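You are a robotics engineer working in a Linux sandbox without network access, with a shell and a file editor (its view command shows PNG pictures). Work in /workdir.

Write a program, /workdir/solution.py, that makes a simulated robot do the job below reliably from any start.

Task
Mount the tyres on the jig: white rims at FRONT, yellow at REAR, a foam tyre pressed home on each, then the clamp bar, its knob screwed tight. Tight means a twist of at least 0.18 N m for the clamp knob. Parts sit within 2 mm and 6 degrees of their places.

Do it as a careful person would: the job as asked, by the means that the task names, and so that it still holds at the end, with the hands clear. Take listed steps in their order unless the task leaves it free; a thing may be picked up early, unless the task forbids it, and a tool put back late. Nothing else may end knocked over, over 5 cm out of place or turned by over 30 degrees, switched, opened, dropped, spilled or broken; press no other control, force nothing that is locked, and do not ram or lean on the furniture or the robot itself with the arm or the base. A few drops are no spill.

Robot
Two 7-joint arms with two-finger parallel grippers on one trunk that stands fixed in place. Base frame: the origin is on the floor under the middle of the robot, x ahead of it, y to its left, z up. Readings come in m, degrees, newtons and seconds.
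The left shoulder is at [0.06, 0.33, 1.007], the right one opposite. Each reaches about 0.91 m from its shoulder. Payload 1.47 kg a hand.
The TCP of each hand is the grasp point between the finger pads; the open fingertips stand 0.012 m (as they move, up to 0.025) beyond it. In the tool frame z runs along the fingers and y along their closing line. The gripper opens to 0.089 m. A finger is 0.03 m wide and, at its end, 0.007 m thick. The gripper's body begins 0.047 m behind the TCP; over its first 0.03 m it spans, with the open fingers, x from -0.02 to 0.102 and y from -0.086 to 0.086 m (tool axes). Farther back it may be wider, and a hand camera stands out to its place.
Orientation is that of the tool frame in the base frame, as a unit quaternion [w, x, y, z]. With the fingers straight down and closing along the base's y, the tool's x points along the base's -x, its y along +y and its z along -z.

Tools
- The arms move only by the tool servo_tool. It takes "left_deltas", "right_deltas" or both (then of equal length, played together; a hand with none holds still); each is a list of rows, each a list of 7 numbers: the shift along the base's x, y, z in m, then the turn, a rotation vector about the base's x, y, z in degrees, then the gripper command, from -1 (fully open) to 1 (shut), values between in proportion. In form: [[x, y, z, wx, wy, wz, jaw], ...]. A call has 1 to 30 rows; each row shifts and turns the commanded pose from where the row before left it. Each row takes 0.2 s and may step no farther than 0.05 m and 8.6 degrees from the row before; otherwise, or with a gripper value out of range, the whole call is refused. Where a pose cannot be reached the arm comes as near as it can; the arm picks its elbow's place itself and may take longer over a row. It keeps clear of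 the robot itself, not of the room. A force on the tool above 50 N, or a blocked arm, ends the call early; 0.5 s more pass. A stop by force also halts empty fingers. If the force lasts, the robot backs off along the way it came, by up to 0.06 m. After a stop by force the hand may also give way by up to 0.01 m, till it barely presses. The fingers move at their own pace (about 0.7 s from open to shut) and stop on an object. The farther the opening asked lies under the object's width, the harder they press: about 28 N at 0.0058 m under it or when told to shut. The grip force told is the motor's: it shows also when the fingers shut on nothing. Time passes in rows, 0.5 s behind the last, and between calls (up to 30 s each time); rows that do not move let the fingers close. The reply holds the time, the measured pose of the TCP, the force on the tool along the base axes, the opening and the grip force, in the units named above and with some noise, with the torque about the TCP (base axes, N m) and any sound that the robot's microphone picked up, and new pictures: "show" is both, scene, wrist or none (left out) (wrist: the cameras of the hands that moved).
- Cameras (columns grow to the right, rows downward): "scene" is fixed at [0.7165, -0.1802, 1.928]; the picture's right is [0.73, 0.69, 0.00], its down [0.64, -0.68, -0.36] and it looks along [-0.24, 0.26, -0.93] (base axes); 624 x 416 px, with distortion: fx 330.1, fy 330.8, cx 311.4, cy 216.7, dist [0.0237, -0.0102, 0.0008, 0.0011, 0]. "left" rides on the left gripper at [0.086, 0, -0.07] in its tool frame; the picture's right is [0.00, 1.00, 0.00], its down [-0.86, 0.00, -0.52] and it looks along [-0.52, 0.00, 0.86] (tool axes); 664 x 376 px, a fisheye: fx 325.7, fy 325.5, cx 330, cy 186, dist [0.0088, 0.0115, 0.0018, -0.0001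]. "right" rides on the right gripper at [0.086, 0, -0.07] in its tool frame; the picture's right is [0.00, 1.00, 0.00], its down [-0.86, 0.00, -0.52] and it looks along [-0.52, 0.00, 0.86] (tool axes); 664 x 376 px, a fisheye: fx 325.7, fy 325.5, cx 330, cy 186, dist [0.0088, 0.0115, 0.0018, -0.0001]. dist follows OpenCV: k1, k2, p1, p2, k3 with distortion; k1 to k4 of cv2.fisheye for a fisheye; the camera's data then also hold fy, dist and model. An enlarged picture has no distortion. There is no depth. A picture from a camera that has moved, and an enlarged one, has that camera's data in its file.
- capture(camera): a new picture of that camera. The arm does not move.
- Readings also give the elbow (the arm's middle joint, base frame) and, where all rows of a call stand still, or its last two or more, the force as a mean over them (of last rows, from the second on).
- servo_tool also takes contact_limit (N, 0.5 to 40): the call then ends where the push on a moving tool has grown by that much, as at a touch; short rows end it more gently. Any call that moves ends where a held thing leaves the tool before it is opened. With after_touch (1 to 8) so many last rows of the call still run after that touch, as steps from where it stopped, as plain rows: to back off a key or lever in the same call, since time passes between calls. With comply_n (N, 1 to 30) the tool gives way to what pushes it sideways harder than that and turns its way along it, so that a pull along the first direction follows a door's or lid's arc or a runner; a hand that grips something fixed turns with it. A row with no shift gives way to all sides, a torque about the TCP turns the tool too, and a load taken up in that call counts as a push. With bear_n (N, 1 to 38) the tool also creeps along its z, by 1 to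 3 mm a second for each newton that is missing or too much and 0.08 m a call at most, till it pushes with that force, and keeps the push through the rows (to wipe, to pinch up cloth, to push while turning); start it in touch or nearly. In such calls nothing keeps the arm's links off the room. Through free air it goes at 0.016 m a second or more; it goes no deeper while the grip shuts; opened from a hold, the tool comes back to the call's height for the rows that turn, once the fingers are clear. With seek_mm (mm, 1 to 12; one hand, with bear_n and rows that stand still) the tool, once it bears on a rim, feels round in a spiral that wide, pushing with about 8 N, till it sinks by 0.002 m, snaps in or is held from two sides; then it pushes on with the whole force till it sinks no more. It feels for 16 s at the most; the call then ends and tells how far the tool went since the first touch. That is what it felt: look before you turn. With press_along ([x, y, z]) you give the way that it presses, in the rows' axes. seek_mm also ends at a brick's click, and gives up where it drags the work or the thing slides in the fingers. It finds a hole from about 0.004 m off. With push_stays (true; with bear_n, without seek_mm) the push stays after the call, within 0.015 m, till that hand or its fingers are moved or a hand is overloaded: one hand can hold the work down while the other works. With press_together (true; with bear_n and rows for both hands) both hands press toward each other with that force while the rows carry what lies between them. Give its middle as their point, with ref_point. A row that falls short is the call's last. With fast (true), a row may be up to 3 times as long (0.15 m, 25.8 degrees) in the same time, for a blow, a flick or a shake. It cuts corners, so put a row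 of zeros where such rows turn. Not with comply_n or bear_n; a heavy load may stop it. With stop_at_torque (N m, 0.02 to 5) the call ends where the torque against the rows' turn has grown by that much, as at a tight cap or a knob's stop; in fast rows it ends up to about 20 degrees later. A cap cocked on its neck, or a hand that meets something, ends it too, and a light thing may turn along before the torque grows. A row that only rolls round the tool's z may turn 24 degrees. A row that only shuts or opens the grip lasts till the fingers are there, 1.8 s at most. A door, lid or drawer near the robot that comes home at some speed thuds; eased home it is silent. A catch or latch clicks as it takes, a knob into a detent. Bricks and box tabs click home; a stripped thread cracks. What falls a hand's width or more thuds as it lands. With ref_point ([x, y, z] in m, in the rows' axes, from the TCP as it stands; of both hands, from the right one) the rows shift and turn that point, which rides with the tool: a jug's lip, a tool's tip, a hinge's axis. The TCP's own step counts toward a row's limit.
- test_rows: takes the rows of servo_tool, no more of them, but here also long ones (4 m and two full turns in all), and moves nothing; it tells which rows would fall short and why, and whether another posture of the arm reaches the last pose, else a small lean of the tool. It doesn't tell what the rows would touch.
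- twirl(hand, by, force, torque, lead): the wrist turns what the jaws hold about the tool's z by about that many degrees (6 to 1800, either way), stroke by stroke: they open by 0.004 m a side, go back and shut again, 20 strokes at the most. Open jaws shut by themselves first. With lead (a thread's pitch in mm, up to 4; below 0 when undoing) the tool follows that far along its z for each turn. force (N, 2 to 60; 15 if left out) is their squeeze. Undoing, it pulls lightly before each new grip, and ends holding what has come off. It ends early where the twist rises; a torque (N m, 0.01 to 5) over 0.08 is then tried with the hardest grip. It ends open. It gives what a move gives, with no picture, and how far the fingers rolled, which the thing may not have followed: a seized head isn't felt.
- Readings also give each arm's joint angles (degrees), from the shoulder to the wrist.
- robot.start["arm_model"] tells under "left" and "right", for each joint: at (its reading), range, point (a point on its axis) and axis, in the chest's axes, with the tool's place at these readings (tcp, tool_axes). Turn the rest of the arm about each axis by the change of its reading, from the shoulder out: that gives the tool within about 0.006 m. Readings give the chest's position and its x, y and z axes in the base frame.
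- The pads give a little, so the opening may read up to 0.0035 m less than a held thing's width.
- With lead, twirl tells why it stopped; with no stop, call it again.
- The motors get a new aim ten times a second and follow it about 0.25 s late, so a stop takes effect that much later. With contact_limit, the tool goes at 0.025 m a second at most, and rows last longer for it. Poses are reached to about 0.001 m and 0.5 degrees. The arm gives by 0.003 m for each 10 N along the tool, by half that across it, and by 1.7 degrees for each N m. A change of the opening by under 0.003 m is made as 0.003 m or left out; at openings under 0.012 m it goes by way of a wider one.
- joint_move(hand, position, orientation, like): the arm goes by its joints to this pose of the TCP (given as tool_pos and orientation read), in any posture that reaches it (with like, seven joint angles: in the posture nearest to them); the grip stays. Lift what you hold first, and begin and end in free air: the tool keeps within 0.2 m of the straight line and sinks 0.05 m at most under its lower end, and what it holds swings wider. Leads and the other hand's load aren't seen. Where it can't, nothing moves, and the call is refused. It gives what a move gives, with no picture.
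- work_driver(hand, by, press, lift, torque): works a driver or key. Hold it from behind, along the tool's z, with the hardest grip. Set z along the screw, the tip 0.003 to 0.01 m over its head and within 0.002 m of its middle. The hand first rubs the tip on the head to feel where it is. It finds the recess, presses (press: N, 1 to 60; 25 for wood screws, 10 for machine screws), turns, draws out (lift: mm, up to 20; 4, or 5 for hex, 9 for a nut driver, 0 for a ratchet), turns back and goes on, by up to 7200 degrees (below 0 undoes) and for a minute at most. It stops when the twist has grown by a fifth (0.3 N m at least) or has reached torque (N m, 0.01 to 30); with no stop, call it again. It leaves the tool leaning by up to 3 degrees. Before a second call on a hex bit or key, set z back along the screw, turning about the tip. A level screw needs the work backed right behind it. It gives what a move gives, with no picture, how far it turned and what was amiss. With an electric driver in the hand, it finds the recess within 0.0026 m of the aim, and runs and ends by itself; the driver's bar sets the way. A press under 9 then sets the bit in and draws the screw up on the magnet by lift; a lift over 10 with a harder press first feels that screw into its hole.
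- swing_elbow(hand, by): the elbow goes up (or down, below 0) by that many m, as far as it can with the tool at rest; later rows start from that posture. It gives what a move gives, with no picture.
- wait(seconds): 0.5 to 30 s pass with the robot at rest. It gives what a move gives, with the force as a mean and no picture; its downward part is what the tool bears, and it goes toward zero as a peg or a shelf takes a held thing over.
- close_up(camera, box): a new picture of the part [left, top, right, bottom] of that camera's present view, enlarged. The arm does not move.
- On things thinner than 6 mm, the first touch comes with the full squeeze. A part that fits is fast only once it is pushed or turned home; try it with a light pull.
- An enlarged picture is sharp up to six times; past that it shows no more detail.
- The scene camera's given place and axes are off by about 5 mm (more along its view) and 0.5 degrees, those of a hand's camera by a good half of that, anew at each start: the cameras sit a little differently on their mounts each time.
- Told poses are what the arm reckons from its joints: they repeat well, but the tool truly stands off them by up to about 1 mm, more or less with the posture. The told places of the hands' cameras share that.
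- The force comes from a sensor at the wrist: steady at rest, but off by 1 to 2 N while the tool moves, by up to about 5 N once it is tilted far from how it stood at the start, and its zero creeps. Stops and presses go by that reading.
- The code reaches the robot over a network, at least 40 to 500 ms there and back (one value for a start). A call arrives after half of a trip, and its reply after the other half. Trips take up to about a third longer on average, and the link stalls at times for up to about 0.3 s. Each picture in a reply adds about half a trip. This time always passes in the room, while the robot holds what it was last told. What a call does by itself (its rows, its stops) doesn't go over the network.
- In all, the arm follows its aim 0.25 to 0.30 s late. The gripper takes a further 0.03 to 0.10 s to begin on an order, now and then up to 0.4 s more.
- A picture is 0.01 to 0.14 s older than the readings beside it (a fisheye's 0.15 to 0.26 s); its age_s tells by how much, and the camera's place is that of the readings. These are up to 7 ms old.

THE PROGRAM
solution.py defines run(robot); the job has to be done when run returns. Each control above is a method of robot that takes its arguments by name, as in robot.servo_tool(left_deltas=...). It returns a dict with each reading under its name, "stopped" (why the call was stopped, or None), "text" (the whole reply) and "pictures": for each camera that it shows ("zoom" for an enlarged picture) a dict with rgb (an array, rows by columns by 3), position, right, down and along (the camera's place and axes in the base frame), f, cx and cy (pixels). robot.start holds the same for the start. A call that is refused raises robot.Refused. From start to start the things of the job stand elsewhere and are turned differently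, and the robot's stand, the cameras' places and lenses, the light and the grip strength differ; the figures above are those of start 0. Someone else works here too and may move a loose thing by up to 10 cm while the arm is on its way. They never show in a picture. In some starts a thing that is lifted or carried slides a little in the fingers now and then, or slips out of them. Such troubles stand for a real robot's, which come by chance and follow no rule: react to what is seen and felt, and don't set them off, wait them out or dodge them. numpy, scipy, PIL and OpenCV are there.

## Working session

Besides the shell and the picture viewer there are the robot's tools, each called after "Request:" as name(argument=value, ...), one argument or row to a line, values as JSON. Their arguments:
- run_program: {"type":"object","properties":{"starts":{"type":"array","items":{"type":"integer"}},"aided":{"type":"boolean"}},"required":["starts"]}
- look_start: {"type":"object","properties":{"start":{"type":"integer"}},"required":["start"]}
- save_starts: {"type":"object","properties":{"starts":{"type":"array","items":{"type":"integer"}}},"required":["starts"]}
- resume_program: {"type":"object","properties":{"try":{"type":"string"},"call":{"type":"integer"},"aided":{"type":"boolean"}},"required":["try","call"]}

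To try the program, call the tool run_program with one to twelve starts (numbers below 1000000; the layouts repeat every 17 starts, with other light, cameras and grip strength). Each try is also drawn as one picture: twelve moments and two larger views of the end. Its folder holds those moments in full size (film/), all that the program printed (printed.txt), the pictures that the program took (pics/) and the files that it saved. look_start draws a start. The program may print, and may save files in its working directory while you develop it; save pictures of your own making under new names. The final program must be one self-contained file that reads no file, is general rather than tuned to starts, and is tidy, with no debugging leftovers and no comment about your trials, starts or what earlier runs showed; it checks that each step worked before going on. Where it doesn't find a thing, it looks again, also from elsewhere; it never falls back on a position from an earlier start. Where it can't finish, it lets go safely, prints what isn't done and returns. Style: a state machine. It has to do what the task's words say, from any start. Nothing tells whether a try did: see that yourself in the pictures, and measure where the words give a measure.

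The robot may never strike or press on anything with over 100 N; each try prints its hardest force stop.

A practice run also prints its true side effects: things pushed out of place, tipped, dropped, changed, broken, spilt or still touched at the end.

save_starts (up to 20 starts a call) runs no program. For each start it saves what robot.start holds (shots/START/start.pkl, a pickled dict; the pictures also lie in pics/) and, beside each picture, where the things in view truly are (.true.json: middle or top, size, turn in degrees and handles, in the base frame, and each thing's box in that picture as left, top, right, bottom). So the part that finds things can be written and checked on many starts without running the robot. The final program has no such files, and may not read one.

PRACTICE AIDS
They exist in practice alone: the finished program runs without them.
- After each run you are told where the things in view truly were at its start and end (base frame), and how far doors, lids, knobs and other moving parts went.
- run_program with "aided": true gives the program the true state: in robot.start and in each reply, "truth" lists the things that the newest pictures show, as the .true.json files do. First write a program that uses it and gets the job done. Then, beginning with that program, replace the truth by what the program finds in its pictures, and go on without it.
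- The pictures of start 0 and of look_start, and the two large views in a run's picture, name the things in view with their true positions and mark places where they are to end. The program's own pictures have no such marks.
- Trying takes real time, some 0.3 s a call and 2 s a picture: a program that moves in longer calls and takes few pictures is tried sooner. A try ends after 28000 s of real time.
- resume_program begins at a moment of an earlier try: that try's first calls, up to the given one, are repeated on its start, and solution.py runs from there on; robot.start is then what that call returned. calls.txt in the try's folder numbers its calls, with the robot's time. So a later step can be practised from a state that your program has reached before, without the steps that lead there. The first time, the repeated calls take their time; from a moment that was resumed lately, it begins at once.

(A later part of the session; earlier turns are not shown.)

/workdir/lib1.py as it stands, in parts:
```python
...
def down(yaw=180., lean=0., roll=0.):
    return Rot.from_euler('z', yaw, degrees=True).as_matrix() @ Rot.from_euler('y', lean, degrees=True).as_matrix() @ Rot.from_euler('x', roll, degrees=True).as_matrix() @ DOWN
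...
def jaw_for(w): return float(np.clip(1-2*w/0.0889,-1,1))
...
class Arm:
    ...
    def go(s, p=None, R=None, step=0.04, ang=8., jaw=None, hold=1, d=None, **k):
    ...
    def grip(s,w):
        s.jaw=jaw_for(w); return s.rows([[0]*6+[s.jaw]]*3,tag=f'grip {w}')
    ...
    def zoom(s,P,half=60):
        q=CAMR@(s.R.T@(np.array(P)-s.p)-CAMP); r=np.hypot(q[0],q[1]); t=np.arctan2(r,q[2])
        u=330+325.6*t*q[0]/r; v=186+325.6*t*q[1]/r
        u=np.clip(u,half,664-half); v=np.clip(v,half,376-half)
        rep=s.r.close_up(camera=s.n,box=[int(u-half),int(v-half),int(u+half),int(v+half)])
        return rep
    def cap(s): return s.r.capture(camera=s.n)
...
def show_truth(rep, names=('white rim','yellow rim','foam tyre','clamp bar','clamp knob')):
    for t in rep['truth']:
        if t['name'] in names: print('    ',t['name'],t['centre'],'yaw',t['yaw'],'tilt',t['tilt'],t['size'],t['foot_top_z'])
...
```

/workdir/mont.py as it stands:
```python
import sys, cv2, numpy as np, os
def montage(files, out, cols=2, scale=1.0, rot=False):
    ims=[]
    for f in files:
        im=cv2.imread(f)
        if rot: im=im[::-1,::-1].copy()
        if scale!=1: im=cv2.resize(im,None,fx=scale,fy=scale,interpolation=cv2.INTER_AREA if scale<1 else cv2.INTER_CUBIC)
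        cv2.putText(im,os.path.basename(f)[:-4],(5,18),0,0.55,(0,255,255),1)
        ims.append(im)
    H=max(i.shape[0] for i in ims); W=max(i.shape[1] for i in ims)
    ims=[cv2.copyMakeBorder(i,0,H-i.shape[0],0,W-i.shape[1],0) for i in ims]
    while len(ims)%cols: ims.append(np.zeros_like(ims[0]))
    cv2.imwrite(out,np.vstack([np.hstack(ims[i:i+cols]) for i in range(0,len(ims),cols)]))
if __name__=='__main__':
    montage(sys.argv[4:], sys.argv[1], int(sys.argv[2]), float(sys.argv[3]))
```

```bash
cd /workdir; grep -v -E "0.481, -0.276|0.617, -0.161|0.602, -0.287|0.618, 0.301" runs/008_start3/printed.txt | cut -c1-220; ls runs/008_start3/pics/*zoom.png; python3 mont.py v/m.png 3 0.6 runs/008_start3/pics/*zoom.png
```

```text
118.5 l grip 0.05 p[ 0.4589 -0.1751  0.931 ] e[179.9  -0.1   0.1] err[ 0.   0.1 -0.2][ 0.1 -0.  -0. ] F[-0.3  0.1 -0.3] T[-0.02 -0.04  0.  ] op 0.0615 g 26.1  
121.8 l  p[0.5845 0.2045 0.9298] e[-89.9   0.   -0.2] err[-0.5  0.5 -0.2][0.  0.2 0.1] F[-0.1  0.2  0. ] T[-0.02  0.    0.01] op 0.0615 g 26.4  
123.8 l  p[0.5843 0.2044 0.8964] e[-90.    0.   -0.2] err[-0.7  0.4 -0.6][0.  0.2 0. ] F[-0.3  0.2 -0.1] T[-0.03 -0.05  0.  ] op 0.0615 g 26.4  
     white rim [0.585, 0.204, 0.845] yaw -90.0 tilt 0 [0.054, 0.054, 0.026] [0.832, 0.858]
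     foam tyre [0.584, 0.205, 0.879] yaw -25.0 tilt 0 [0.062, 0.062, 0.024] [0.867, 0.892]
125.9 l  p[0.5846 0.2047 0.8932] e[-90.    0.   -0.2] err[-0.4  0.7 -0.8][0.  0.2 0. ] F[-0.3  0.1 -0.1] T[-0.03 -0.06  0.01] op 0.0615 g 25.9  
127.2 l  p[0.5847 0.2045 0.8904] e[-90.    0.   -0.2] err[-0.3  0.5 -0.6][0.  0.2 0. ] F[-0.2  0.2  0. ] T[-0.03 -0.03  0.01] op 0.0615 g 26.2  
128.6 l  p[0.5849 0.2047 0.8874] e[-90.    0.   -0.2] err[-0.1  0.7 -0.6][0.  0.2 0. ] F[-0.1  0.  -0.2] T[ 0.   -0.02 -0.01] op 0.0615 g 25.8  
     foam tyre [0.585, 0.205, 0.87] yaw -25.0 tilt 0 [0.062, 0.062, 0.024] [0.858, 0.883]
130.5 l  p[0.5847 0.2045 0.8845] e[-90.   -0.2   0. ] err[-0.3  0.5 -0.5][-0.2  0.   0. ] F[ 0.1 -0.3  0.8] T[-0.08 -0.07  0.01] op 0.0615 g 25.8  
131.8 l  p[0.5847 0.2041 0.8815] e[-90.    0.   -0.2] err[-0.3  0.1 -0.5][0.  0.2 0. ] F[ 0.1 -0.5 -0.3] T[-0.05 -0.05  0.  ] op 0.0615 g 26.6  
133.2 l  p[0.5847 0.2043 0.8788] e[-90.    0.   -0.2] err[-0.3  0.3 -0.2][0.  0.2 0. ] F[ 0.1 -0.3 -0.1] T[-0.04 -0.03  0.  ] op 0.0615 g 26.2  
     foam tyre [0.585, 0.205, 0.861] yaw -25.0 tilt 0 [0.062, 0.062, 0.024] [0.849, 0.874]
135.2 l  p[0.5849 0.2044 0.8754] e[-90.    0.   -0.2] err[-0.1  0.4 -0.6][0.  0.2 0. ] F[-0.1  0.1 -0.1] T[-0.06 -0.05  0.  ] op 0.0615 g 26.5  
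136.5 l  p[0.5843 0.204  0.8724] e[-90.    0.   -0.2] err[-0.7 -0.  -0.6][0.  0.2 0. ] F[0.  0.  0.1] T[-0.04 -0.03  0.01] op 0.0615 g 25.9  
137.9 l  p[0.5845 0.2042 0.8692] e[-90.    0.   -0.2] err[-0.5  0.2 -0.8][0.  0.2 0. ] F[ 0.  -0.1 -0.1] T[-0.02 -0.02  0.01] op 0.0615 g 26.1  
     foam tyre [0.584, 0.204, 0.852] yaw -25.0 tilt 0 [0.062, 0.062, 0.024] [0.84, 0.865]
139.9 l  p[0.5843 0.204  0.8663] e[-90.    0.   -0.2] err[-0.7 -0.  -0.7][0.  0.2 0. ] F[-0.1 -0.2 -0.1] T[-0.01 -0.04  0.  ] op 0.0615 g 26.3  
141.4 l  p[0.5845 0.2041 0.8638] e[-90.   0.   0.] err[-0.5  0.1 -0.2][0. 0. 0.] F[0.  0.1 1.2] T[-0.04 -0.05  0.  ] op 0.0615 g 26.2  
142.7 l  p[0.5853 0.2038 0.8635] e[-90.   -0.1   0.1] err[ 0.3 -0.2  2.5][-0.1 -0.1  0. ] F[-1.3  0.3  4.9] T[-0.03 -0.07  0.01] op 0.0615 g 25.9  
     foam tyre [0.585, 0.204, 0.847] yaw -25.0 tilt 0 [0.062, 0.062, 0.024] [0.834, 0.859]
144.7 l  p[0.5849 0.2037 0.8626] e[-90.   -0.2   0.2] err[-0.1 -0.3  4.6][-0.2 -0.2  0. ] F[-2.7  0.1  8.4] T[-0.06 -0.04  0.  ] op 0.0615 g 26.0  ['heard: snap']
146.1 l  p[0.5854 0.2037 0.8625] e[-90.   -0.1   0.2] err[ 0.4 -0.3  7.5][-0.1 -0.2  0. ] F[-4.8  0.6 13.3] T[-0.01  0.06  0.  ] op 0.0615 g 26.7  
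147.4 l  p[0.5855 0.2038 0.8625] e[-90.   -0.1   0.4] err[ 0.5 -0.2 10.5][-0.1 -0.4  0. ] F[-7.5  1.4 18.3] T[-0.01  0.11  0.  ] op 0.0615 g 26.1  
     foam tyre [0.586, 0.204, 0.846] yaw -25.0 tilt 0 [0.062, 0.062, 0.024] [0.833, 0.858]
149.4 l  p[0.5856 0.2037 0.8624] e[-90.   -0.2   0.3] err[ 0.6 -0.3 13.4][-0.2 -0.3  0. ] F[-9.8  2.1 23.3] T[-0.01  0.26 -0.01] op 0.0615 g 26.3  
     white rim [0.586, 0.204, 0.845] yaw -90.0 tilt 0 [0.054, 0.054, 0.026] [0.832, 0.858]
     foam tyre [0.586, 0.204, 0.846] yaw -25.0 tilt 0 [0.062, 0.062, 0.024] [0.833, 0.858]
151.2 l  p[0.5854 0.2037 0.8625] e[-90.   -0.1   0.2] err[ 0.4 -0.3  3.5][-0.1 -0.2  0. ] F[-1.3 -0.2  6.7] T[-0.05  0.01  0.  ] op 0.0615 g 26.2  
153.2 l grip 0.07 p[0.5853 0.2037 0.8625] e[-90.   -0.1   0.2] err[ 0.3 -0.3  3.5][-0.1 -0.2  0. ] F[-0.1  0.2  0.3] T[-0.04 -0.01  0.  ] op 0.0696 g 0.0  
     white rim [0.585, 0.204, 0.845] yaw -90.0 tilt 0 [0.054, 0.054, 0.026] [0.832, 0.858]
     foam tyre [0.585, 0.204, 0.846] yaw -25.0 tilt 0 [0.062, 0.062, 0.024] [0.834, 0.858]
155.2 l  p[0.5847 0.2047 0.92  ] e[-90.   -0.2   0.2] err[-0.3  0.7 -0. ][-0.2 -0.2  0. ] F[-0.2  0.1  0. ] T[-0.02 -0.03  0.  ] op 0.0696 g 0.1  
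     white rim [0.585, 0.204, 0.845] yaw -90.0 tilt 0 [0.054, 0.054, 0.026] [0.832, 0.858]
     foam tyre [0.585, 0.204, 0.846] yaw -25.0 tilt 0 [0.062, 0.062, 0.024] [0.834, 0.858]
runs/008_start3/pics/115_zoom.png
runs/008_start3/pics/121_zoom.png
runs/008_start3/pics/126_zoom.png
runs/008_start3/pics/132_zoom.png
runs/008_start3/pics/137_zoom.png
runs/008_start3/pics/143_zoom.png
runs/008_start3/pics/146_zoom.png
runs/008_start3/pics/151_zoom.png
runs/008_start3/pics/154_zoom.png
```

View /workdir/v/m.png

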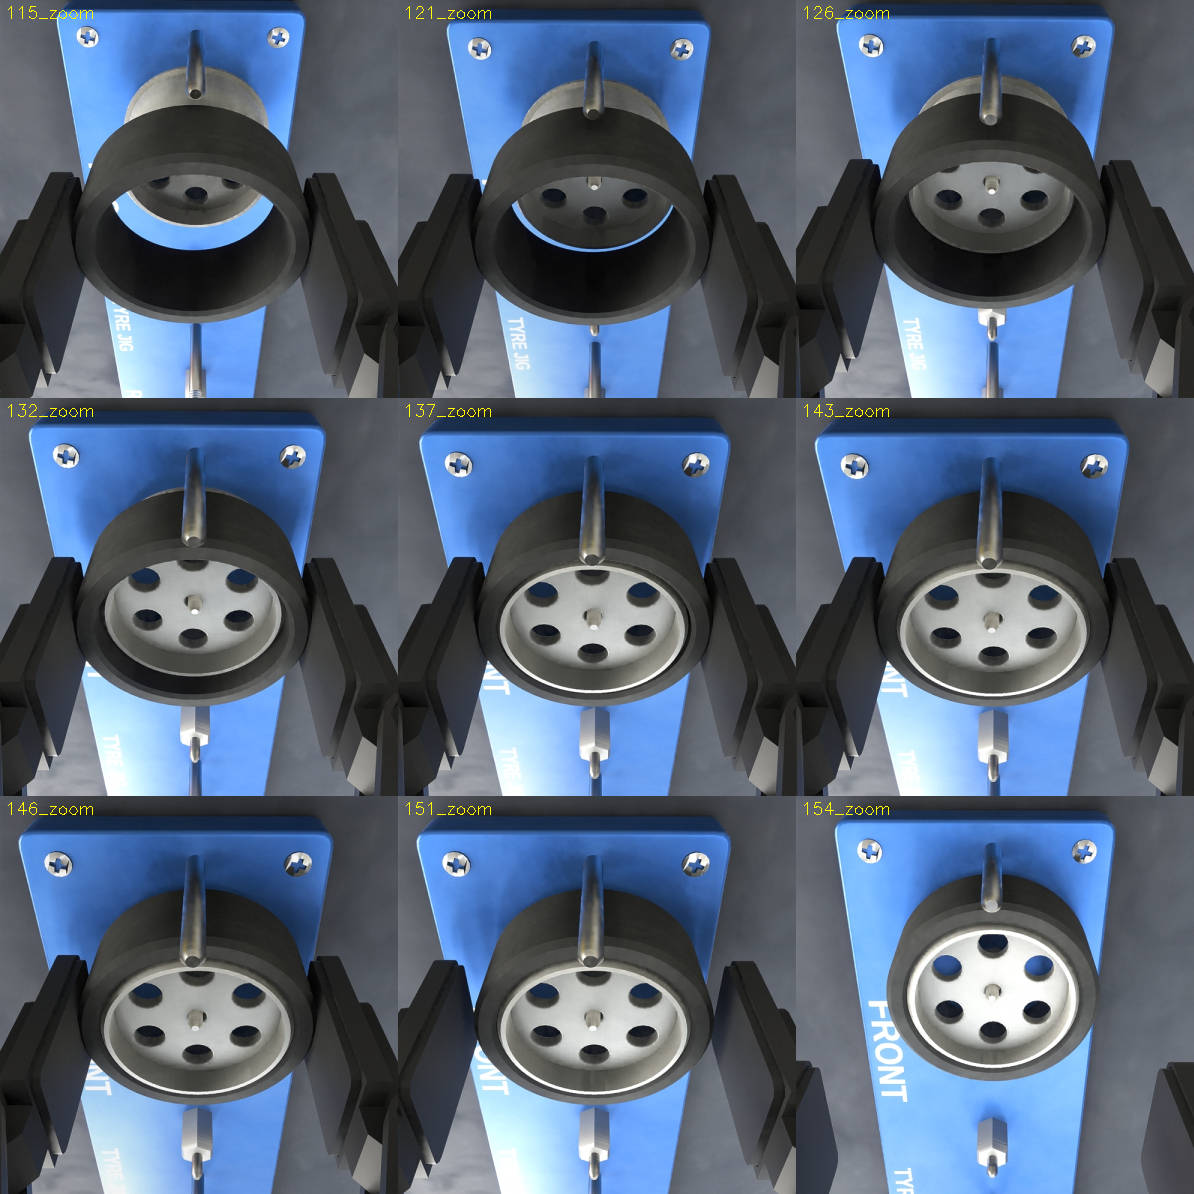

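```bash
cd /workdir; tail -n 3 runs/008_start3/calls.txt; cat lib1.py > solution.py; cat >> solution.py <<'EOF'

def near(rep,name,P):
    return min([t for t in rep['truth'] if t['name']==name],key=lambda t:np.linalg.norm(np.array(t['centre'])-P))
def move(A,name,P,G,yp,yg):
    P=np.array(P); G=np.array(G)
    rim='rim' in name
    A.go([A.cp[0],A.cp[1],0.94])
    A.go([P[0],P[1],0.93],down(yp),jaw=jaw_for(0.075))
    for i in range(2):
        t=near(A.cap(),name,P); P=np.array(t['centre'])
        y=yp
        if rim: y=yp+((t['yaw']-yp+30)%60-30)
        A.go([P[0],P[1],0.90],down(y))
    A.go([P[0],P[1],0.853 if rim else 0.849],step=0.01,contact_limit=6)
    A.grip(0.04 if rim else 0.05)
    A.go([P[0],P[1],0.94])
    A.go([G[0],G[1],0.93],down(yg))
    A.go([G[0],G[1],0.895],down(yg),step=0.01)
    t=near(A.cap(),name,A.p-[0,0,0.02]); print(t)
    A.go(d=[G[0]-t['centre'][0],G[1]-t['centre'][1],0])
    A.go([A.cp[0],A.cp[1],0.86 if rim else 0.850],step=0.004,hold=2)
    A.grip(0.07)
    A.go([G[0],G[1],0.92])
    t=near(A.cap(),name,G); print(t)
def run(robot):
    L=Arm(robot,'left',jaw_for(0.07)); R=Arm(robot,'right')
    move(L,'white rim',[0.618,0.301,0.833],[0.585,0.126,0.845],200,270)
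    move(L,'yellow rim',[0.611,0.438,0.833],[0.585,0.034,0.845],200,270)
    move(L,'yellow rim',[0.466,0.302,0.833],[0.585,-0.044,0.845],180,270)
    move(L,'foam tyre',[0.481,-0.276,0.833],[0.585,0.126,0.845],180,270) if 0 else None
    L.go([0.45,0.3,1.0],down(200))
    R.go([0.45,-0.25,0.98],down(180))
    move(R,'foam tyre',[0.481,-0.276,0.833],[0.585,0.126,0.845],180,270)
    move(R,'foam tyre',[0.617,-0.161,0.833],[0.585,0.034,0.845],180,270)
    move(R,'foam tyre',[0.602,-0.287,0.833],[0.585,-0.044,0.845],180,270)
    R.go([0.45,-0.25,1.0],down(180))
EOF
```

```text
123 155.2 s servo_tool
124 155.4 s capture
125 155.8 s close_up
```

Request:
resume_program(
  try="008_start3",
  call=123,
  aided=true,
)

```text
start 3: the program ran to its end; ended at 324 s after 105 calls; force stops 0; side effects: none; picture: runs/009_start3/film.png
truly, at the start (base frame, m): white rim middle [0.481, 0.198, 0.833], turned -97.0 degrees; white rim middle [0.618, 0.301, 0.833], turned -18.0 degrees; yellow rim middle [0.611, 0.438, 0.833], turned -55.0 degrees; yellow rim middle [0.466, 0.302, 0.833], turned -61.0 degrees; clamp bar middle [0.416, 0.056, 0.825], turned -89.0 degrees; foam tyre middle [0.487, -0.133, 0.832], turned -113.0 degrees; foam tyre middle [0.481, -0.276, 0.832], turned -123.0 degrees; foam tyre middle [0.617, -0.161, 0.832], turned -67.0 degrees; foam tyre middle [0.602, -0.287, 0.832], turned -85.0 degrees; clamp knob middle [0.479, 0.105, 0.83], turned 110.0 degrees; lid middle [0.77, 0.37, 0.983], turned -90.0 degrees; fuel bottle middle [0.77, 0.37, 0.904], turned -90.0 degrees
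truly, at the end (base frame, m): white rim middle [0.585, 0.204, 0.845], turned -90.0 degrees; white rim middle [0.585, 0.126, 0.845], turned 31.0 degrees; yellow rim middle [0.585, 0.034, 0.845], turned 25.0 degrees; yellow rim middle [0.585, -0.044, 0.845], turned 29.0 degrees; clamp bar middle [0.416, 0.056, 0.825], turned -89.0 degrees; foam tyre middle [0.585, 0.204, 0.846], turned -25.0 degrees; foam tyre middle [0.585, 0.126, 0.846], turned -34.0 degrees; foam tyre middle [0.585, 0.034, 0.846], turned 23.0 degrees; foam tyre middle [0.585, -0.044, 0.846], turned 5.0 degrees; clamp knob middle [0.479, 0.105, 0.83], turned 110.0 degrees; lid middle [0.77, 0.37, 0.983], turned -90.0 degrees; fuel bottle middle [0.77, 0.37, 0.904], turned -90.0 degrees; front foam wheel middle [0.716, -0.477, 0.85], turned -57.0 degrees; front left steering knuckle middle [0.724, -0.472, 0.85], turned to -0.0 degrees (shut -18.0, open 18.0); lid middle [0.83, 0.29, 0.903], turned -90.0 degrees; front left suspension arm middle [0.752, -0.461, 0.841], turned to -0.0 degrees (shut 0.0, open 4.0)
truly, parts that move: front left steering knuckle turns from -18 (shut) to 18 (open) degrees: -0 at the start, -0 to -0 on the way, -0 at the end; front left suspension arm turns from 0 (shut) to 4 (open) degrees: -0 at the start, -0 to -0 on the way, -0 at the end; front left tie rod turns from -20 (shut) to 20 (open) degrees: 0 at the start, 0 to 0 on the way, 0 at the end; front right suspension arm turns from 0 (shut) to 4 (open) degrees: -0 at the start, -0 to -0 on the way, -0 at the end; front right steering knuckle turns from -18 (shut) to 18 (open) degrees: -0 at the start, -0 to -0 on the way, -0 at the end; charger start key slides from 0 (shut) to 2 (open) mm: -0 at the start, -0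 to -0 on the way, -0 at the end; charger current dial turns from 0 (shut) to 90 (open) degrees: 0 at the start, 0 to 0 on the way, 0 at the end
62, 0.024], 'yaw': 23.0, 'tilt': 0, 'foot_top_z': [0.834, 0.858]}
294.2 r  p[0.5847 0.0341 0.9423] e[-89.8  -0.    0.2] err[-0.3  0.1  2.3][-0.  -0.2  0.2] F[-0.3 -0.1  0. ] T[ 0.01 -0.05  0.01] op 0.0705 g 0.1  
297.5 r  p[ 0.6013 -0.2871  0.933 ] e[-179.9   -0.     0.1] err[-0.7 -0.1  3. ][-0.1  0.   0.1] F[-0.3  0.1  0.1] T[-0.01 -0.05  0.01] op 0.0744 g 0.1  
299.1 r  p[ 0.6013 -0.2869  0.9019] e[-179.8   -0.1    0.1] err[-0.7  0.1  1.9][-0.1  0.1  0.2] F[-0.6  0.8  0.4] T[-0.11 -0.09  0.01] op 0.0744 g 0.1  
300.6 r  p[ 0.6017 -0.2866  0.9024] e[-179.8   -0.     0.1] err[-0.3  0.4  2.4][-0.1  0.   0.2] F[-0.3  0.5  0.2] T[-0.07 -0.05  0.01] op 0.0744 g 0.1  
303.5 r  p[ 0.6015 -0.2868  0.8512] e[-179.8   -0.     0.1] err[-0.5  0.2  2.2][-0.1  0.   0.2] F[-0.6  0.1  0.5] T[-0.01 -0.1   0.01] op 0.0744 g 0.0  
305.1 r grip 0.05 p[ 0.6015 -0.2868  0.8514] e[-179.8   -0.     0.1] err[-0.5  0.2  2.4][-0.1  0.   0.2] F[-0.3  0.   0.5] T[ 0.03 -0.05  0.01] op 0.0615 g 28.2  
306.7 r  p[ 0.6017 -0.286   0.9429] e[-179.8   -0.     0.1] err[-0.3  1.   2.9][-0.1  0.   0.2] F[-0.4  0.1  0.1] T[-0.02 -0.07  0.02] op 0.0615 g 28.0  
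310.0 r  p[ 0.5849 -0.0442  0.9329] e[-90.   -0.2   0.2] err[-0.1 -0.2  2.9][-0.2 -0.2 -0. ] F[-0.3  0.   0.3] T[ 0.   -0.05  0.01] op 0.0615 g 27.8  
311.8 r  p[ 0.5848 -0.0439  0.8982] e[-90.2  -0.2   0.2] err[-0.2  0.1  3.2][-0.2 -0.2 -0.2] F[-0.2  0.5  0.2] T[-0.07 -0.03  0.02] op 0.0615 g 27.9  
{'name': 'foam tyre', 'centre': [0.585, -0.044, 0.879], 'size': [0.062, 0.062, 0.024], 'yaw': 5.0, 'tilt': 0, 'foot_top_z': [0.867, 0.891]}
313.2 r  p[ 0.5848 -0.0438  0.8982] e[-90.2  -0.2   0.2] err[-0.2  0.2  3.2][-0.2 -0.2 -0.2] F[-0.3  0.5  0. ] T[-0.07 -0.04  0.02] op 0.0615 g 27.7  
316.8 r  p[ 0.5852 -0.044   0.8649] e[-90.   -0.2   0. ] err[ 0.2 -0.  14.9][-0.2 -0.   0. ] F[-8.3 -4.9 18.6] T[-0.11  0.32  0.05] op 0.0615 g 27.6  ['heard: snap']
318.8 r grip 0.07 p[ 0.5858 -0.0443  0.8644] e[-90.   -0.2  -0.1] err[ 0.8 -0.3 14.4][-0.2  0.1  0. ] F[-0.3  0.3  0.1] T[-0.04 -0.05  0.01] op 0.0696 g 0.0  
320.1 r  p[ 0.5849 -0.0439  0.9246] e[-90.   -0.2   0. ] err[-0.1  0.1  4.6][-0.2 -0.   0. ] F[-0.4  0.2  0. ] T[-0.02 -0.06  0.01] op 0.0696 g 0.0  
{'name': 'foam tyre', 'centre': [0.585, -0.044, 0.846], 'size': [0.062, 0.062, 0.024], 'yaw': 5.0, 'tilt': 0, 'foot_top_z': [0.834, 0.858]}
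323.9 r  p[ 0.4506 -0.2504  1.004 ] e[-179.8   -0.2   -0.1] err[ 0.6 -0.4  4. ][0.1 0.2 0.2] F[-0.3  0.4  0.4] T[-0.05 -0.05  0.01] op 0.0696 g 0.0
```

```bash
cd /workdir; cut -c1-200 runs/009_start3/printed.txt | sed -n '8,16p;48,72p'; grep -c snap runs/009_start3/printed.txt; grep -E "heard|STOP" runs/009_start3/printed.txt | cut -c1-220;  tail -n 2 runs/009_start3/calls.txt
```

```text
170.9 l  p[0.5849 0.1255 0.9301] e[-90.3  -0.   -0.2] err[-0.1 -0.5  0.1][ 0.   0.2 -0.3] F[ 0.   0.4 -0.2] T[-0.08 -0.02  0.01] op 0.0501 g 25.1  
172.7 l  p[0.5851 0.1258 0.8951] e[-90.3  -0.   -0.3] err[ 0.1 -0.2  0.1][ 0.   0.3 -0.3] F[-0.3  0.1 -0.2] T[-0.02 -0.05  0.  ] op 0.0501 g 26.0  
{'name': 'white rim', 'centre': [0.585, 0.126, 0.875], 'size': [0.054, 0.054, 0.026], 'yaw': 30.0, 'tilt': 0, 'foot_top_z': [0.862, 0.889]}
174.1 l  p[0.5852 0.1258 0.8953] e[-90.3  -0.   -0.3] err[ 0.2 -0.2  0.3][ 0.   0.3 -0.3] F[-0.1  0.2 -0.2] T[-0.04 -0.03  0.  ] op 0.0501 g 26.6  
177.1 l  p[0.5852 0.1257 0.8648] e[-90.3  -0.   -0.3] err[ 0.2 -0.3  4.8][ 0.   0.3 -0.3] F[-4.2  2.1  8.7] T[0.   0.11 0.  ] op 0.0501 g 25.9  
179.1 l grip 0.07 p[0.5851 0.1257 0.8648] e[-90.3  -0.   -0.3] err[ 0.1 -0.3  4.8][ 0.   0.3 -0.3] F[-0.1  0.2  0. ] T[-0.02 -0.02  0.01] op 0.0699 g 0.0  
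180.4 l  p[0.5844 0.1254 0.9199] e[-90.3  -0.   -0.3] err[-0.6 -0.6 -0.1][ 0.   0.3 -0.3] F[-0.1  0.3 -0.2] T[-0.04 -0.02  0.01] op 0.0699 g 0.1  
{'name': 'white rim', 'centre': [0.585, 0.125, 0.845], 'size': [0.054, 0.054, 0.026], 'yaw': 30.0, 'tilt': 0, 'foot_top_z': [0.832, 0.858]}
181.9 l  p[0.5844 0.1254 0.94  ] e[-90.3  -0.   -0.3] err[-0.6 -0.6  0. ][ 0.   0.3 -0.3] F[-0.1  0.1  0. ] T[-0.01 -0.02  0.  ] op 0.0699 g 0.0  
240.7 r  p[ 0.4495 -0.2497  0.9396] e[179.9   0.    0. ] err[-0.5  0.3 -0.4][ 0.  -0.  -0.1] F[0.  0.2 0.6] T[-0.03 -0.01  0.02] op 0.0888 g 0.2  
242.1 r  p[ 0.4807 -0.2756  0.9297] e[179.9   0.1  -0.1] err[-0.3  0.4 -0.3][ 0.1 -0.1 -0.1] F[-0.4  0.1  0.3] T[-0.02 -0.06  0.01] op 0.0747 g 0.1  
243.6 r  p[ 0.4805 -0.2754  0.8999] e[179.9   0.    0. ] err[-0.5  0.6 -0.1][-0.   0.  -0.1] F[-0.2  0.2  0.3] T[-0.03 -0.05  0.01] op 0.0747 g 0.0  
245.0 r  p[ 0.4806 -0.2755  0.9001] e[179.9   0.1  -0. ] err[-0.4  0.5  0.1][-0.  -0.1 -0.1] F[-0.3  0.   0.3] T[-0.01 -0.06  0.01] op 0.0747 g 0.1  
248.0 r  p[ 0.4804 -0.276   0.8482] e[179.9   0.    0. ] err[-0.6  0.  -0.8][-0.   0.  -0.1] F[-0.4  0.1  0.4] T[-0.01 -0.06  0.02] op 0.0747 g 0.1  
249.6 r grip 0.05 p[ 0.4804 -0.276   0.8482] e[179.9   0.    0. ] err[-0.6  0.  -0.8][-0.   0.  -0.1] F[-0.3  0.1  0.2] T[ 0.   -0.06  0.02] op 0.0621 g 28.1  
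251.2 r  p[ 0.4803 -0.2758  0.9394] e[179.9   0.    0. ] err[-0.7  0.2 -0.6][-0.   0.  -0.1] F[0.  0.1 0. ] T[-0.01 -0.02  0.01] op 0.0621 g 28.2  
254.7 r  p[0.5845 0.1266 0.9297] e[-89.8   0.1   0.4] err[-0.5  0.6 -0.3][ 0.1 -0.4  0.2] F[-0.5  0.1  0.3] T[-0.02 -0.08  0.01] op 0.0621 g 28.2  
256.4 r  p[0.5847 0.1263 0.8945] e[-90.   -0.1   0.2] err[-0.3  0.3 -0.5][-0.1 -0.2  0. ] F[-0.7  0.  -0.2] T[ 0.   -0.11  0.01] op 0.0621 g 28.0  
{'name': 'foam tyre', 'centre': [0.586, 0.126, 0.879], 'size': [0.062, 0.062, 0.024], 'yaw': -33.0, 'tilt': 0, 'foot_top_z': [0.867, 0.891]}
257.9 r  p[0.5838 0.1263 0.8951] e[-90.   -0.1   0.2] err[-0.2  0.3  0.1][-0.1 -0.2  0. ] F[-0.6 -0.1  0.1] T[ 0.01 -0.09  0.01] op 0.0621 g 28.3  
261.4 r  p[0.5845 0.1261 0.8612] e[-90.2   0.2   0.3] err[ 0.5  0.1 11.2][ 0.2 -0.3 -0.2] F[-4.4 -5.  13.6] T[-0.1   0.25  0.04] op 0.0621 g 27.5  ['heard: snap']
263.4 r grip 0.07 p[0.5845 0.126  0.8613] e[-90.2   0.2   0.2] err[ 0.5  0.  11.3][ 0.2 -0.2 -0.2] F[-0.4  0.   0.3] T[ 0.01 -0.07  0.01] op 0.0699 g 0.1  
264.8 r  p[0.5844 0.1267 0.9213] e[-90.   -0.2   0. ] err[-0.6  0.7  1.3][-0.2  0.   0. ] F[-0.3  0.   0.1] T[ 0.   -0.06  0.01] op 0.0699 g 0.1  
{'name': 'foam tyre', 'centre': [0.585, 0.126, 0.846], 'size': [0.062, 0.062, 0.024], 'yaw': -34.0, 'tilt': 0, 'foot_top_z': [0.834, 0.858]}
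266.2 r  p[0.5855 0.1266 0.9412] e[-90.   -0.2   0. ] err[0.5 0.6 1.2][-0.2  0.   0. ] F[-0.4 -0.1  0. ] T[ 0.01 -0.07  0.01] op 0.0699 g 0.1  
269.6 r  p[ 0.6175 -0.1599  0.9309] e[-179.8    0.1    0.1] err[0.5 1.1 0.9][-0.1 -0.1  0.2] F[-0.6 -0.2  0.1] T[ 0.04 -0.11  0.01] op 0.0747 g 0.0  
271.1 r  p[ 0.6176 -0.1603  0.901 ] e[-179.7   -0.     0.1] err[0.6 0.7 1. ][-0.1  0.   0.3] F[-0.4  0.1 -0.1] T[-0.02 -0.08  0.01] op 0.0747 g 0.0  
272.5 r  p[ 0.6177 -0.1603  0.9012] e[-179.8   -0.     0.1] err[0.7 0.7 1.2][-0.1  0.   0.2] F[-0.5  0.1 -0.1] T[-0.02 -0.1   0.01] op 0.0747 g 0.0  
275.5 r  p[ 0.6173 -0.1606  0.85  ] e[-179.8   -0.     0.1] err[0.3 0.4 1. ][-0.1  0.   0.2] F[-0.5  0.2  0.2] T[-0.02 -0.08  0.02] op 0.0747 g 0.0  
277.2 r grip 0.05 p[ 0.6173 -0.1604  0.8502] e[-179.7   -0.     0.1] err[0.3 0.6 1.2][-0.1  0.   0.3] F[-0.6  0.3  0.6] T[-0.03 -0.1   0.02] op 0.0615 g 27.9  
278.8 r  p[ 0.6177 -0.1604  0.941 ] e[-179.7   -0.     0.1] err[0.7 0.6 1. ][-0.1  0.   0.3] F[-0.3  0.3 -0.2] T[-0.05 -0.05  0.01] op 0.0615 g 27.5  
282.2 r  p[0.5843 0.0345 0.9314] e[-89.8  -0.1   0.2] err[-0.7  0.5  1.4][-0.1 -0.2  0.2] F[-0.5  0.1 -0.1] T[-0.02 -0.08  0.  ] op 0.0615 g 28.0  
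283.9 r  p[0.5848 0.034  0.8968] e[-90.   -0.2   0.3] err[-0.2  0.   1.8][-0.2 -0.3  0. ] F[-0.1  0.3  0.1] T[-0.05 -0.03  0.02] op 0.0615 g 27.6  
{'name': 'foam tyre', 'centre': [0.585, 0.033, 0.879], 'size': [0.062, 0.062, 0.024], 'yaw': 23.0, 'tilt': 0, 'foot_top_z': [0.867, 0.891]}
3
261.4 r  p[0.5845 0.1261 0.8612] e[-90.2   0.2   0.3] err[ 0.5  0.1 11.2][ 0.2 -0.3 -0.2] F[-4.4 -5.  13.6] T[-0.1   0.25  0.04] op 0.0621 g 27.5  ['heard: snap']
288.9 r  p[0.5848 0.0348 0.8633] e[-89.8  -0.    0.3] err[-0.2 -0.2 13.3][-0.  -0.3  0.2] F[-7.6 -5.8 16.6] T[-0.13  0.28  0.04] op 0.0615 g 28.6  ['heard: snap']
316.8 r  p[ 0.5852 -0.044   0.8649] e[-90.   -0.2   0. ] err[ 0.2 -0.  14.9][-0.2 -0.   0. ] F[-8.3 -4.9 18.6] T[-0.11  0.32  0.05] op 0.0615 g 27.6  ['heard: snap']
227 320.4 s capture
228 323.9 s servo_tool
```

```bash
cd /workdir; cat lib1.py > solution.py; cat >> solution.py <<'EOF'

def near(rep,name,P):
    return min([t for t in rep['truth'] if t['name']==name],key=lambda t:np.linalg.norm(np.array(t['centre'])-P))
def run(robot):
    L=Arm(robot,'left',jaw_for(0.05)); R=Arm(robot,'right')
    B=np.array([0.416,0.056,0.825])
    L.go(B+[-0.003,0.162,0.07],down(271)); L.zoom(B+[-0.003,0.162,0],60)
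    L.go(B+[0,0,0.07],down(271)); t=near(L.cap(),'clamp bar',B); print(t); L.zoom(B,60)
    B=np.array(t['centre'])
    L.go([B[0],B[1],0.8468],down(t['yaw']),step=0.01,contact_limit=6)
    L.grip(0.01)
    L.zoom(B,60)
    L.go([B[0],B[1],0.93]); t=near(L.cap(),'clamp bar',B); print(t)
    G=np.array([0.585,0.080,0.863])
    L.go([G[0],G[1],0.93],down(270))
    L.go([G[0],G[1],0.9075],down(270),step=0.01); t=near(L.cap(),'clamp bar',B); print(t); L.zoom(G+[0,0,0.02],60); L.zoom(G+[0,0,0.02],180)
    for i in range(10):
        rep=L.go(d=[0,0,-0.003],hold=2)
        if i%2==1:
            show_truth(L.cap(),['clamp bar']); L.zoom(G+[0,0,0.01],60)
        if L.F[2]>8 or rep['stopped']: break
    show_truth(L.cap(),['clamp bar'])
    L.grip(0.04)
    L.go([G[0],G[1],0.94]); show_truth(L.cap(),['clamp bar']); L.zoom(G,60)
    L.go([G[0],G[1]+0.162,0.93]); show_truth(L.cap(),['clamp bar']); L.zoom(G+[0,0.162,0],60)
EOF
```

```text
(no output)
```

Request:
resume_program(
  try="009_start3",
  call=228,
  aided=true,
)

```text
start 3: the program ran to its end; ended at 365 s after 43 calls; force stops 0; side effects: none; picture: runs/010_start3/film.png
truly, at the start (base frame, m): white rim middle [0.481, 0.198, 0.833], turned -97.0 degrees; white rim middle [0.618, 0.301, 0.833], turned -18.0 degrees; yellow rim middle [0.611, 0.438, 0.833], turned -55.0 degrees; yellow rim middle [0.466, 0.302, 0.833], turned -61.0 degrees; clamp bar middle [0.416, 0.056, 0.825], turned -89.0 degrees; foam tyre middle [0.487, -0.133, 0.832], turned -113.0 degrees; foam tyre middle [0.481, -0.276, 0.832], turned -123.0 degrees; foam tyre middle [0.617, -0.161, 0.832], turned -67.0 degrees; foam tyre middle [0.602, -0.287, 0.832], turned -85.0 degrees; clamp knob middle [0.479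, 0.105, 0.83], turned 110.0 degrees; lid middle [0.77, 0.37, 0.983], turned -90.0 degrees; fuel bottle middle [0.77, 0.37, 0.904], turned -90.0 degrees
truly, at the end (base frame, m): white rim middle [0.585, 0.204, 0.845], turned -90.0 degrees; white rim middle [0.585, 0.126, 0.845], turned 30.0 degrees; yellow rim middle [0.585, 0.034, 0.845], turned 25.0 degrees; yellow rim middle [0.585, -0.044, 0.845], turned 29.0 degrees; clamp bar middle [0.585, 0.079, 0.863], turned -90.0 degrees; foam tyre middle [0.585, 0.204, 0.846], turned -25.0 degrees; foam tyre middle [0.585, 0.126, 0.846], turned -33.0 degrees; foam tyre middle [0.585, 0.034, 0.846], turned 21.0 degrees; foam tyre middle [0.585, -0.044, 0.846], turned 5.0 degrees; clamp knob middle [0.479, 0.105, 0.83], turned 110.0 degrees; fuel bottle middle [0.77, 0.37, 0.904], turned -90.0 degrees; lid middle [0.77, 0.37, 0.983], turned -90.0 degrees; lid middle [0.83, 0.29, 0.903], turned -90.0 degrees; shock oil bottle middle [0.83, 0.29, 0.864], turned -90.0 degrees; lab beaker middle [0.86, 0.19, 0.867], turned -90.0 degrees; front foam wheel middle [0.716, -0.477, 0.85], turned -57.0 degrees
truly, parts that move: charger start key slides from 0 (shut) to 2 (open) mm: -0 at the start, -0 to -0 on the way, -0 at the end; charger current dial turns from 0 (shut) to 90 (open) degrees: 0 at the start, 0 to 0 on the way, 0 at the end; front left steering knuckle turns from -18 (shut) to 18 (open) degrees: -0 at the start, -0 to -0 on the way, -0 at the end; front left suspension arm turns from 0 (shut) to 4 (open) degrees: -0 at the start, -0 to -0 on the way, -0 at the end; front left tie rod turns from -20 (shut) to 20 (open) degrees: 0 at the start, 0 to 0 on the way, 0 at the end; front right steering knuckle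 turns from -18 (shut) to 18 (open) degrees: -0 at the start, -0 to -0 on the way, -0 at the end; front right suspension arm turns from 0 (shut) to 4 (open) degrees: -0 at the start, -0 to -0 on the way, -0 at the end
.0219 g 28.2  
343.6 l  p[0.5846 0.0805 0.9013] e[-89.7  -0.2  -0. ] err[-0.4  0.5 -0.2][-0.2  0.   0.3] F[-0.6 -0.1 -2. ] T[ 0.03 -0.09  0.01] op 0.0219 g 27.9  
     clamp bar [0.585, 0.08, 0.88] yaw -90.0 tilt 0 [0.34, 0.022, 0.01] [0.874, 0.885]
345.7 l  p[0.585  0.0801 0.8977] e[-89.7  -0.2  -0. ] err[ 0.   0.1 -0.8][-0.2  0.   0.3] F[-0.6 -0.1 -2.2] T[ 0.01 -0.1   0.  ] op 0.0219 g 28.0  
347.0 l  p[0.5852 0.08   0.8952] e[-89.8  -0.2  -0. ] err[ 0.2  0.  -0.3][-0.2  0.   0.2] F[-0.7  0.  -2.3] T[-0.01 -0.11  0.  ] op 0.0219 g 28.1  
     clamp bar [0.585, 0.079, 0.873] yaw -90.0 tilt 0 [0.34, 0.022, 0.01] [0.868, 0.879]
349.1 l  p[0.5853 0.0802 0.8922] e[-89.8  -0.1   0.1] err[ 0.3  0.2 -0.3][-0.1 -0.1  0.2] F[-0.7  0.  -1.9] T[ 0.01 -0.11  0.  ] op 0.0219 g 27.8  
350.5 l  p[0.5848 0.0801 0.889 ] e[-89.8  -0.2  -0. ] err[-0.2  0.1 -0.5][-0.2  0.   0.2] F[-0.7  0.1 -2.1] T[-0.01 -0.11  0.  ] op 0.0219 g 28.0  
     clamp bar [0.585, 0.08, 0.867] yaw -90.0 tilt 0 [0.34, 0.022, 0.01] [0.862, 0.873]
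352.4 l  p[0.5848 0.0804 0.8864] e[-89.7  -0.2  -0. ] err[-0.2  0.4 -0.1][-0.2  0.   0.3] F[-0.5  0.  -1.9] T[ 0.01 -0.08  0.  ] op 0.0219 g 27.9  
353.8 l  p[0.5854 0.08   0.8846] e[-89.8  -0.2  -0. ] err[0.4 0.  1.1][-0.2  0.   0.2] F[-0.6  0.1  1.1] T[-0.2  -0.06 -0.1 ] op 0.0219 g 27.6  
     clamp bar [0.585, 0.079, 0.863] yaw -90.0 tilt 0 [0.34, 0.022, 0.01] [0.858, 0.868]
355.9 l  p[0.5854 0.08   0.8846] e[-89.8  -0.2  -0. ] err[0.4 0.  4.1][-0.2  0.   0.2] F[-2.5  1.2  7. ] T[-0.02  0.07 -0.1 ] op 0.0219 g 28.3  
357.2 l  p[0.5854 0.0799 0.8846] e[-89.8  -0.2   0.1] err[ 0.4 -0.1  7.1][-0.2 -0.1  0.2] F[-2.9  2.  11.1] T[ 0.04  0.11 -0.05] op 0.0219 g 28.1  
     clamp bar [0.585, 0.079, 0.863] yaw -90.0 tilt 0 [0.34, 0.022, 0.01] [0.858, 0.868]
     clamp bar [0.585, 0.079, 0.863] yaw -90.0 tilt 0 [0.34, 0.022, 0.01] [0.858, 0.868]
360.7 l grip 0.04 p[0.5852 0.0799 0.8846] e[-89.7  -0.2  -0. ] err[ 0.2 -0.1  7.1][-0.2  0.   0.3] F[-0.5  0.1 -0.2] T[-0.02 -0.08  0.  ] op 0.0396 g 0.0  
362.0 l  p[0.5843 0.0804 0.9397] e[-89.7  -0.2  -0. ] err[-0.7  0.4 -0.3][-0.2  0.   0.3] F[-0.7  0.  -0.4] T[ 0.01 -0.11  0.01] op 0.0396 g 0.1  
     clamp bar [0.585, 0.079, 0.863] yaw -90.0 tilt 0 [0.34, 0.022, 0.01] [0.858, 0.868]
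364.7 l  p[0.5848 0.2423 0.93  ] e[-89.7  -0.2  -0. ] err[-0.2  0.3  0. ][-0.2  0.   0.3] F[-0.7  0.1  0. ] T[-0.01 -0.1   0.  ] op 0.0396 g 0.0  
     clamp bar [0.585, 0.079, 0.863] yaw -90.0 tilt 0 [0.34, 0.022, 0.01] [0.858, 0.868]
```

```bash
cd /workdir; cut -c1-200 runs/010_start3/printed.txt;  python3 mont.py v/m.png 4 0.5 runs/010_start3/pics/*zoom.png; tail -n 3 runs/010_start3/calls.txt
```

```text
326.6 l  p[0.4126 0.2184 0.8945] e[-89.   -0.2  -0.1] err[-0.4  0.4 -0.5][-0.2  0.1 -0. ] F[-0.7  0.1  0. ] T[-0.01 -0.1   0.  ] op 0.0501 g 0.1  
328.9 l  p[0.4157 0.0556 0.8944] e[-89.1  -0.2  -0.2] err[-0.3 -0.4 -0.6][-0.2  0.2 -0.1] F[-0.6  0.  -0.3] T[-0.01 -0.09 -0.01] op 0.0501 g 0.1  
{'name': 'clamp bar', 'centre': [0.416, 0.056, 0.825], 'size': [0.34, 0.022, 0.01], 'yaw': -89.0, 'tilt': 0, 'foot_top_z': [0.82, 0.83]}
332.5 l  p[0.4158 0.0564 0.8466] e[-89.1  -0.2  -0.1] err[-0.2  0.4 -0.2][-0.2  0.1 -0.1] F[-0.5 -0.1 -0.2] T[ 0.01 -0.08  0.01] op 0.0501 g 0.1  
334.2 l grip 0.01 p[0.4158 0.0564 0.8467] e[-89.1  -0.2  -0.1] err[-0.2  0.4 -0.1][-0.2  0.1 -0.1] F[-0.8  0.   0. ] T[ 0.14 -0.09  0.06] op 0.0219 g 27.6  
336.1 l  p[0.416  0.0562 0.9292] e[-89.   -0.2  -0.2] err[ 0.   0.2 -0.8][-0.2  0.2 -0. ] F[-0.7  0.1 -2. ] T[-0.01 -0.11  0.  ] op 0.0219 g 27.5  
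{'name': 'clamp bar', 'centre': [0.416, 0.056, 0.908], 'size': [0.34, 0.022, 0.01], 'yaw': -89.0, 'tilt': 0, 'foot_top_z': [0.903, 0.913]}
338.4 l  p[0.5849 0.0806 0.9288] e[-89.8  -0.2  -0. ] err[-0.1  0.6 -1.2][-0.2  0.   0.2] F[-0.6  0.1 -2.1] T[-0.01 -0.1   0.  ] op 0.0219 g 28.0  
339.9 l  p[0.5841 0.08   0.9064] e[-89.8  -0.1   0.1] err[-0.9  0.  -1.1][-0.1 -0.1  0.2] F[-0.4  0.1 -2.2] T[-0.02 -0.11  0.01] op 0.0219 g 28.3  
{'name': 'clamp bar', 'centre': [0.584, 0.079, 0.885], 'size': [0.34, 0.022, 0.01], 'yaw': -90.0, 'tilt': 0, 'foot_top_z': [0.88, 0.89]}
342.3 l  p[0.585  0.0802 0.9041] e[-89.8  -0.2  -0. ] err[ 0.   0.2 -0.4][-0.2  0.   0.2] F[-0.7  0.2 -2. ] T[-0.04 -0.1   0.  ] op 0.0219 g 28.2  
343.6 l  p[0.5846 0.0805 0.9013] e[-89.7  -0.2  -0. ] err[-0.4  0.5 -0.2][-0.2  0.   0.3] F[-0.6 -0.1 -2. ] T[ 0.03 -0.09  0.01] op 0.0219 g 27.9  
     clamp bar [0.585, 0.08, 0.88] yaw -90.0 tilt 0 [0.34, 0.022, 0.01] [0.874, 0.885]
345.7 l  p[0.585  0.0801 0.8977] e[-89.7  -0.2  -0. ] err[ 0.   0.1 -0.8][-0.2  0.   0.3] F[-0.6 -0.1 -2.2] T[ 0.01 -0.1   0.  ] op 0.0219 g 28.0  
347.0 l  p[0.5852 0.08   0.8952] e[-89.8  -0.2  -0. ] err[ 0.2  0.  -0.3][-0.2  0.   0.2] F[-0.7  0.  -2.3] T[-0.01 -0.11  0.  ] op 0.0219 g 28.1  
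     clamp bar [0.585, 0.079, 0.873] yaw -90.0 tilt 0 [0.34, 0.022, 0.01] [0.868, 0.879]
349.1 l  p[0.5853 0.0802 0.8922] e[-89.8  -0.1   0.1] err[ 0.3  0.2 -0.3][-0.1 -0.1  0.2] F[-0.7  0.  -1.9] T[ 0.01 -0.11  0.  ] op 0.0219 g 27.8  
350.5 l  p[0.5848 0.0801 0.889 ] e[-89.8  -0.2  -0. ] err[-0.2  0.1 -0.5][-0.2  0.   0.2] F[-0.7  0.1 -2.1] T[-0.01 -0.11  0.  ] op 0.0219 g 28.0  
     clamp bar [0.585, 0.08, 0.867] yaw -90.0 tilt 0 [0.34, 0.022, 0.01] [0.862, 0.873]
352.4 l  p[0.5848 0.0804 0.8864] e[-89.7  -0.2  -0. ] err[-0.2  0.4 -0.1][-0.2  0.   0.3] F[-0.5  0.  -1.9] T[ 0.01 -0.08  0.  ] op 0.0219 g 27.9  
353.8 l  p[0.5854 0.08   0.8846] e[-89.8  -0.2  -0. ] err[0.4 0.  1.1][-0.2  0.   0.2] F[-0.6  0.1  1.1] T[-0.2  -0.06 -0.1 ] op 0.0219 g 27.6  
     clamp bar [0.585, 0.079, 0.863] yaw -90.0 tilt 0 [0.34, 0.022, 0.01] [0.858, 0.868]
355.9 l  p[0.5854 0.08   0.8846] e[-89.8  -0.2  -0. ] err[0.4 0.  4.1][-0.2  0.   0.2] F[-2.5  1.2  7. ] T[-0.02  0.07 -0.1 ] op 0.0219 g 28.3  
357.2 l  p[0.5854 0.0799 0.8846] e[-89.8  -0.2   0.1] err[ 0.4 -0.1  7.1][-0.2 -0.1  0.2] F[-2.9  2.  11.1] T[ 0.04  0.11 -0.05] op 0.0219 g 28.1  
     clamp bar [0.585, 0.079, 0.863] yaw -90.0 tilt 0 [0.34, 0.022, 0.01] [0.858, 0.868]
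     clamp bar [0.585, 0.079, 0.863] yaw -90.0 tilt 0 [0.34, 0.022, 0.01] [0.858, 0.868]
360.7 l grip 0.04 p[0.5852 0.0799 0.8846] e[-89.7  -0.2  -0. ] err[ 0.2 -0.1  7.1][-0.2  0.   0.3] F[-0.5  0.1 -0.2] T[-0.02 -0.08  0.  ] op 0.0396 g 0.0  
362.0 l  p[0.5843 0.0804 0.9397] e[-89.7  -0.2  -0. ] err[-0.7  0.4 -0.3][-0.2  0.   0.3] F[-0.7  0.  -0.4] T[ 0.01 -0.11  0.01] op 0.0396 g 0.1  
     clamp bar [0.585, 0.079, 0.863] yaw -90.0 tilt 0 [0.34, 0.022, 0.01] [0.858, 0.868]
364.7 l  p[0.5848 0.2423 0.93  ] e[-89.7  -0.2  -0. ] err[-0.2  0.3  0. ][-0.2  0.   0.3] F[-0.7  0.1  0. ] T[-0.01 -0.1   0.  ] op 0.0396 g 0.0  
     clamp bar [0.585, 0.079, 0.863] yaw -90.0 tilt 0 [0.34, 0.022, 0.01] [0.858, 0.868]
269 364.7 s servo_tool
270 364.9 s capture
271 365.2 s close_up
```

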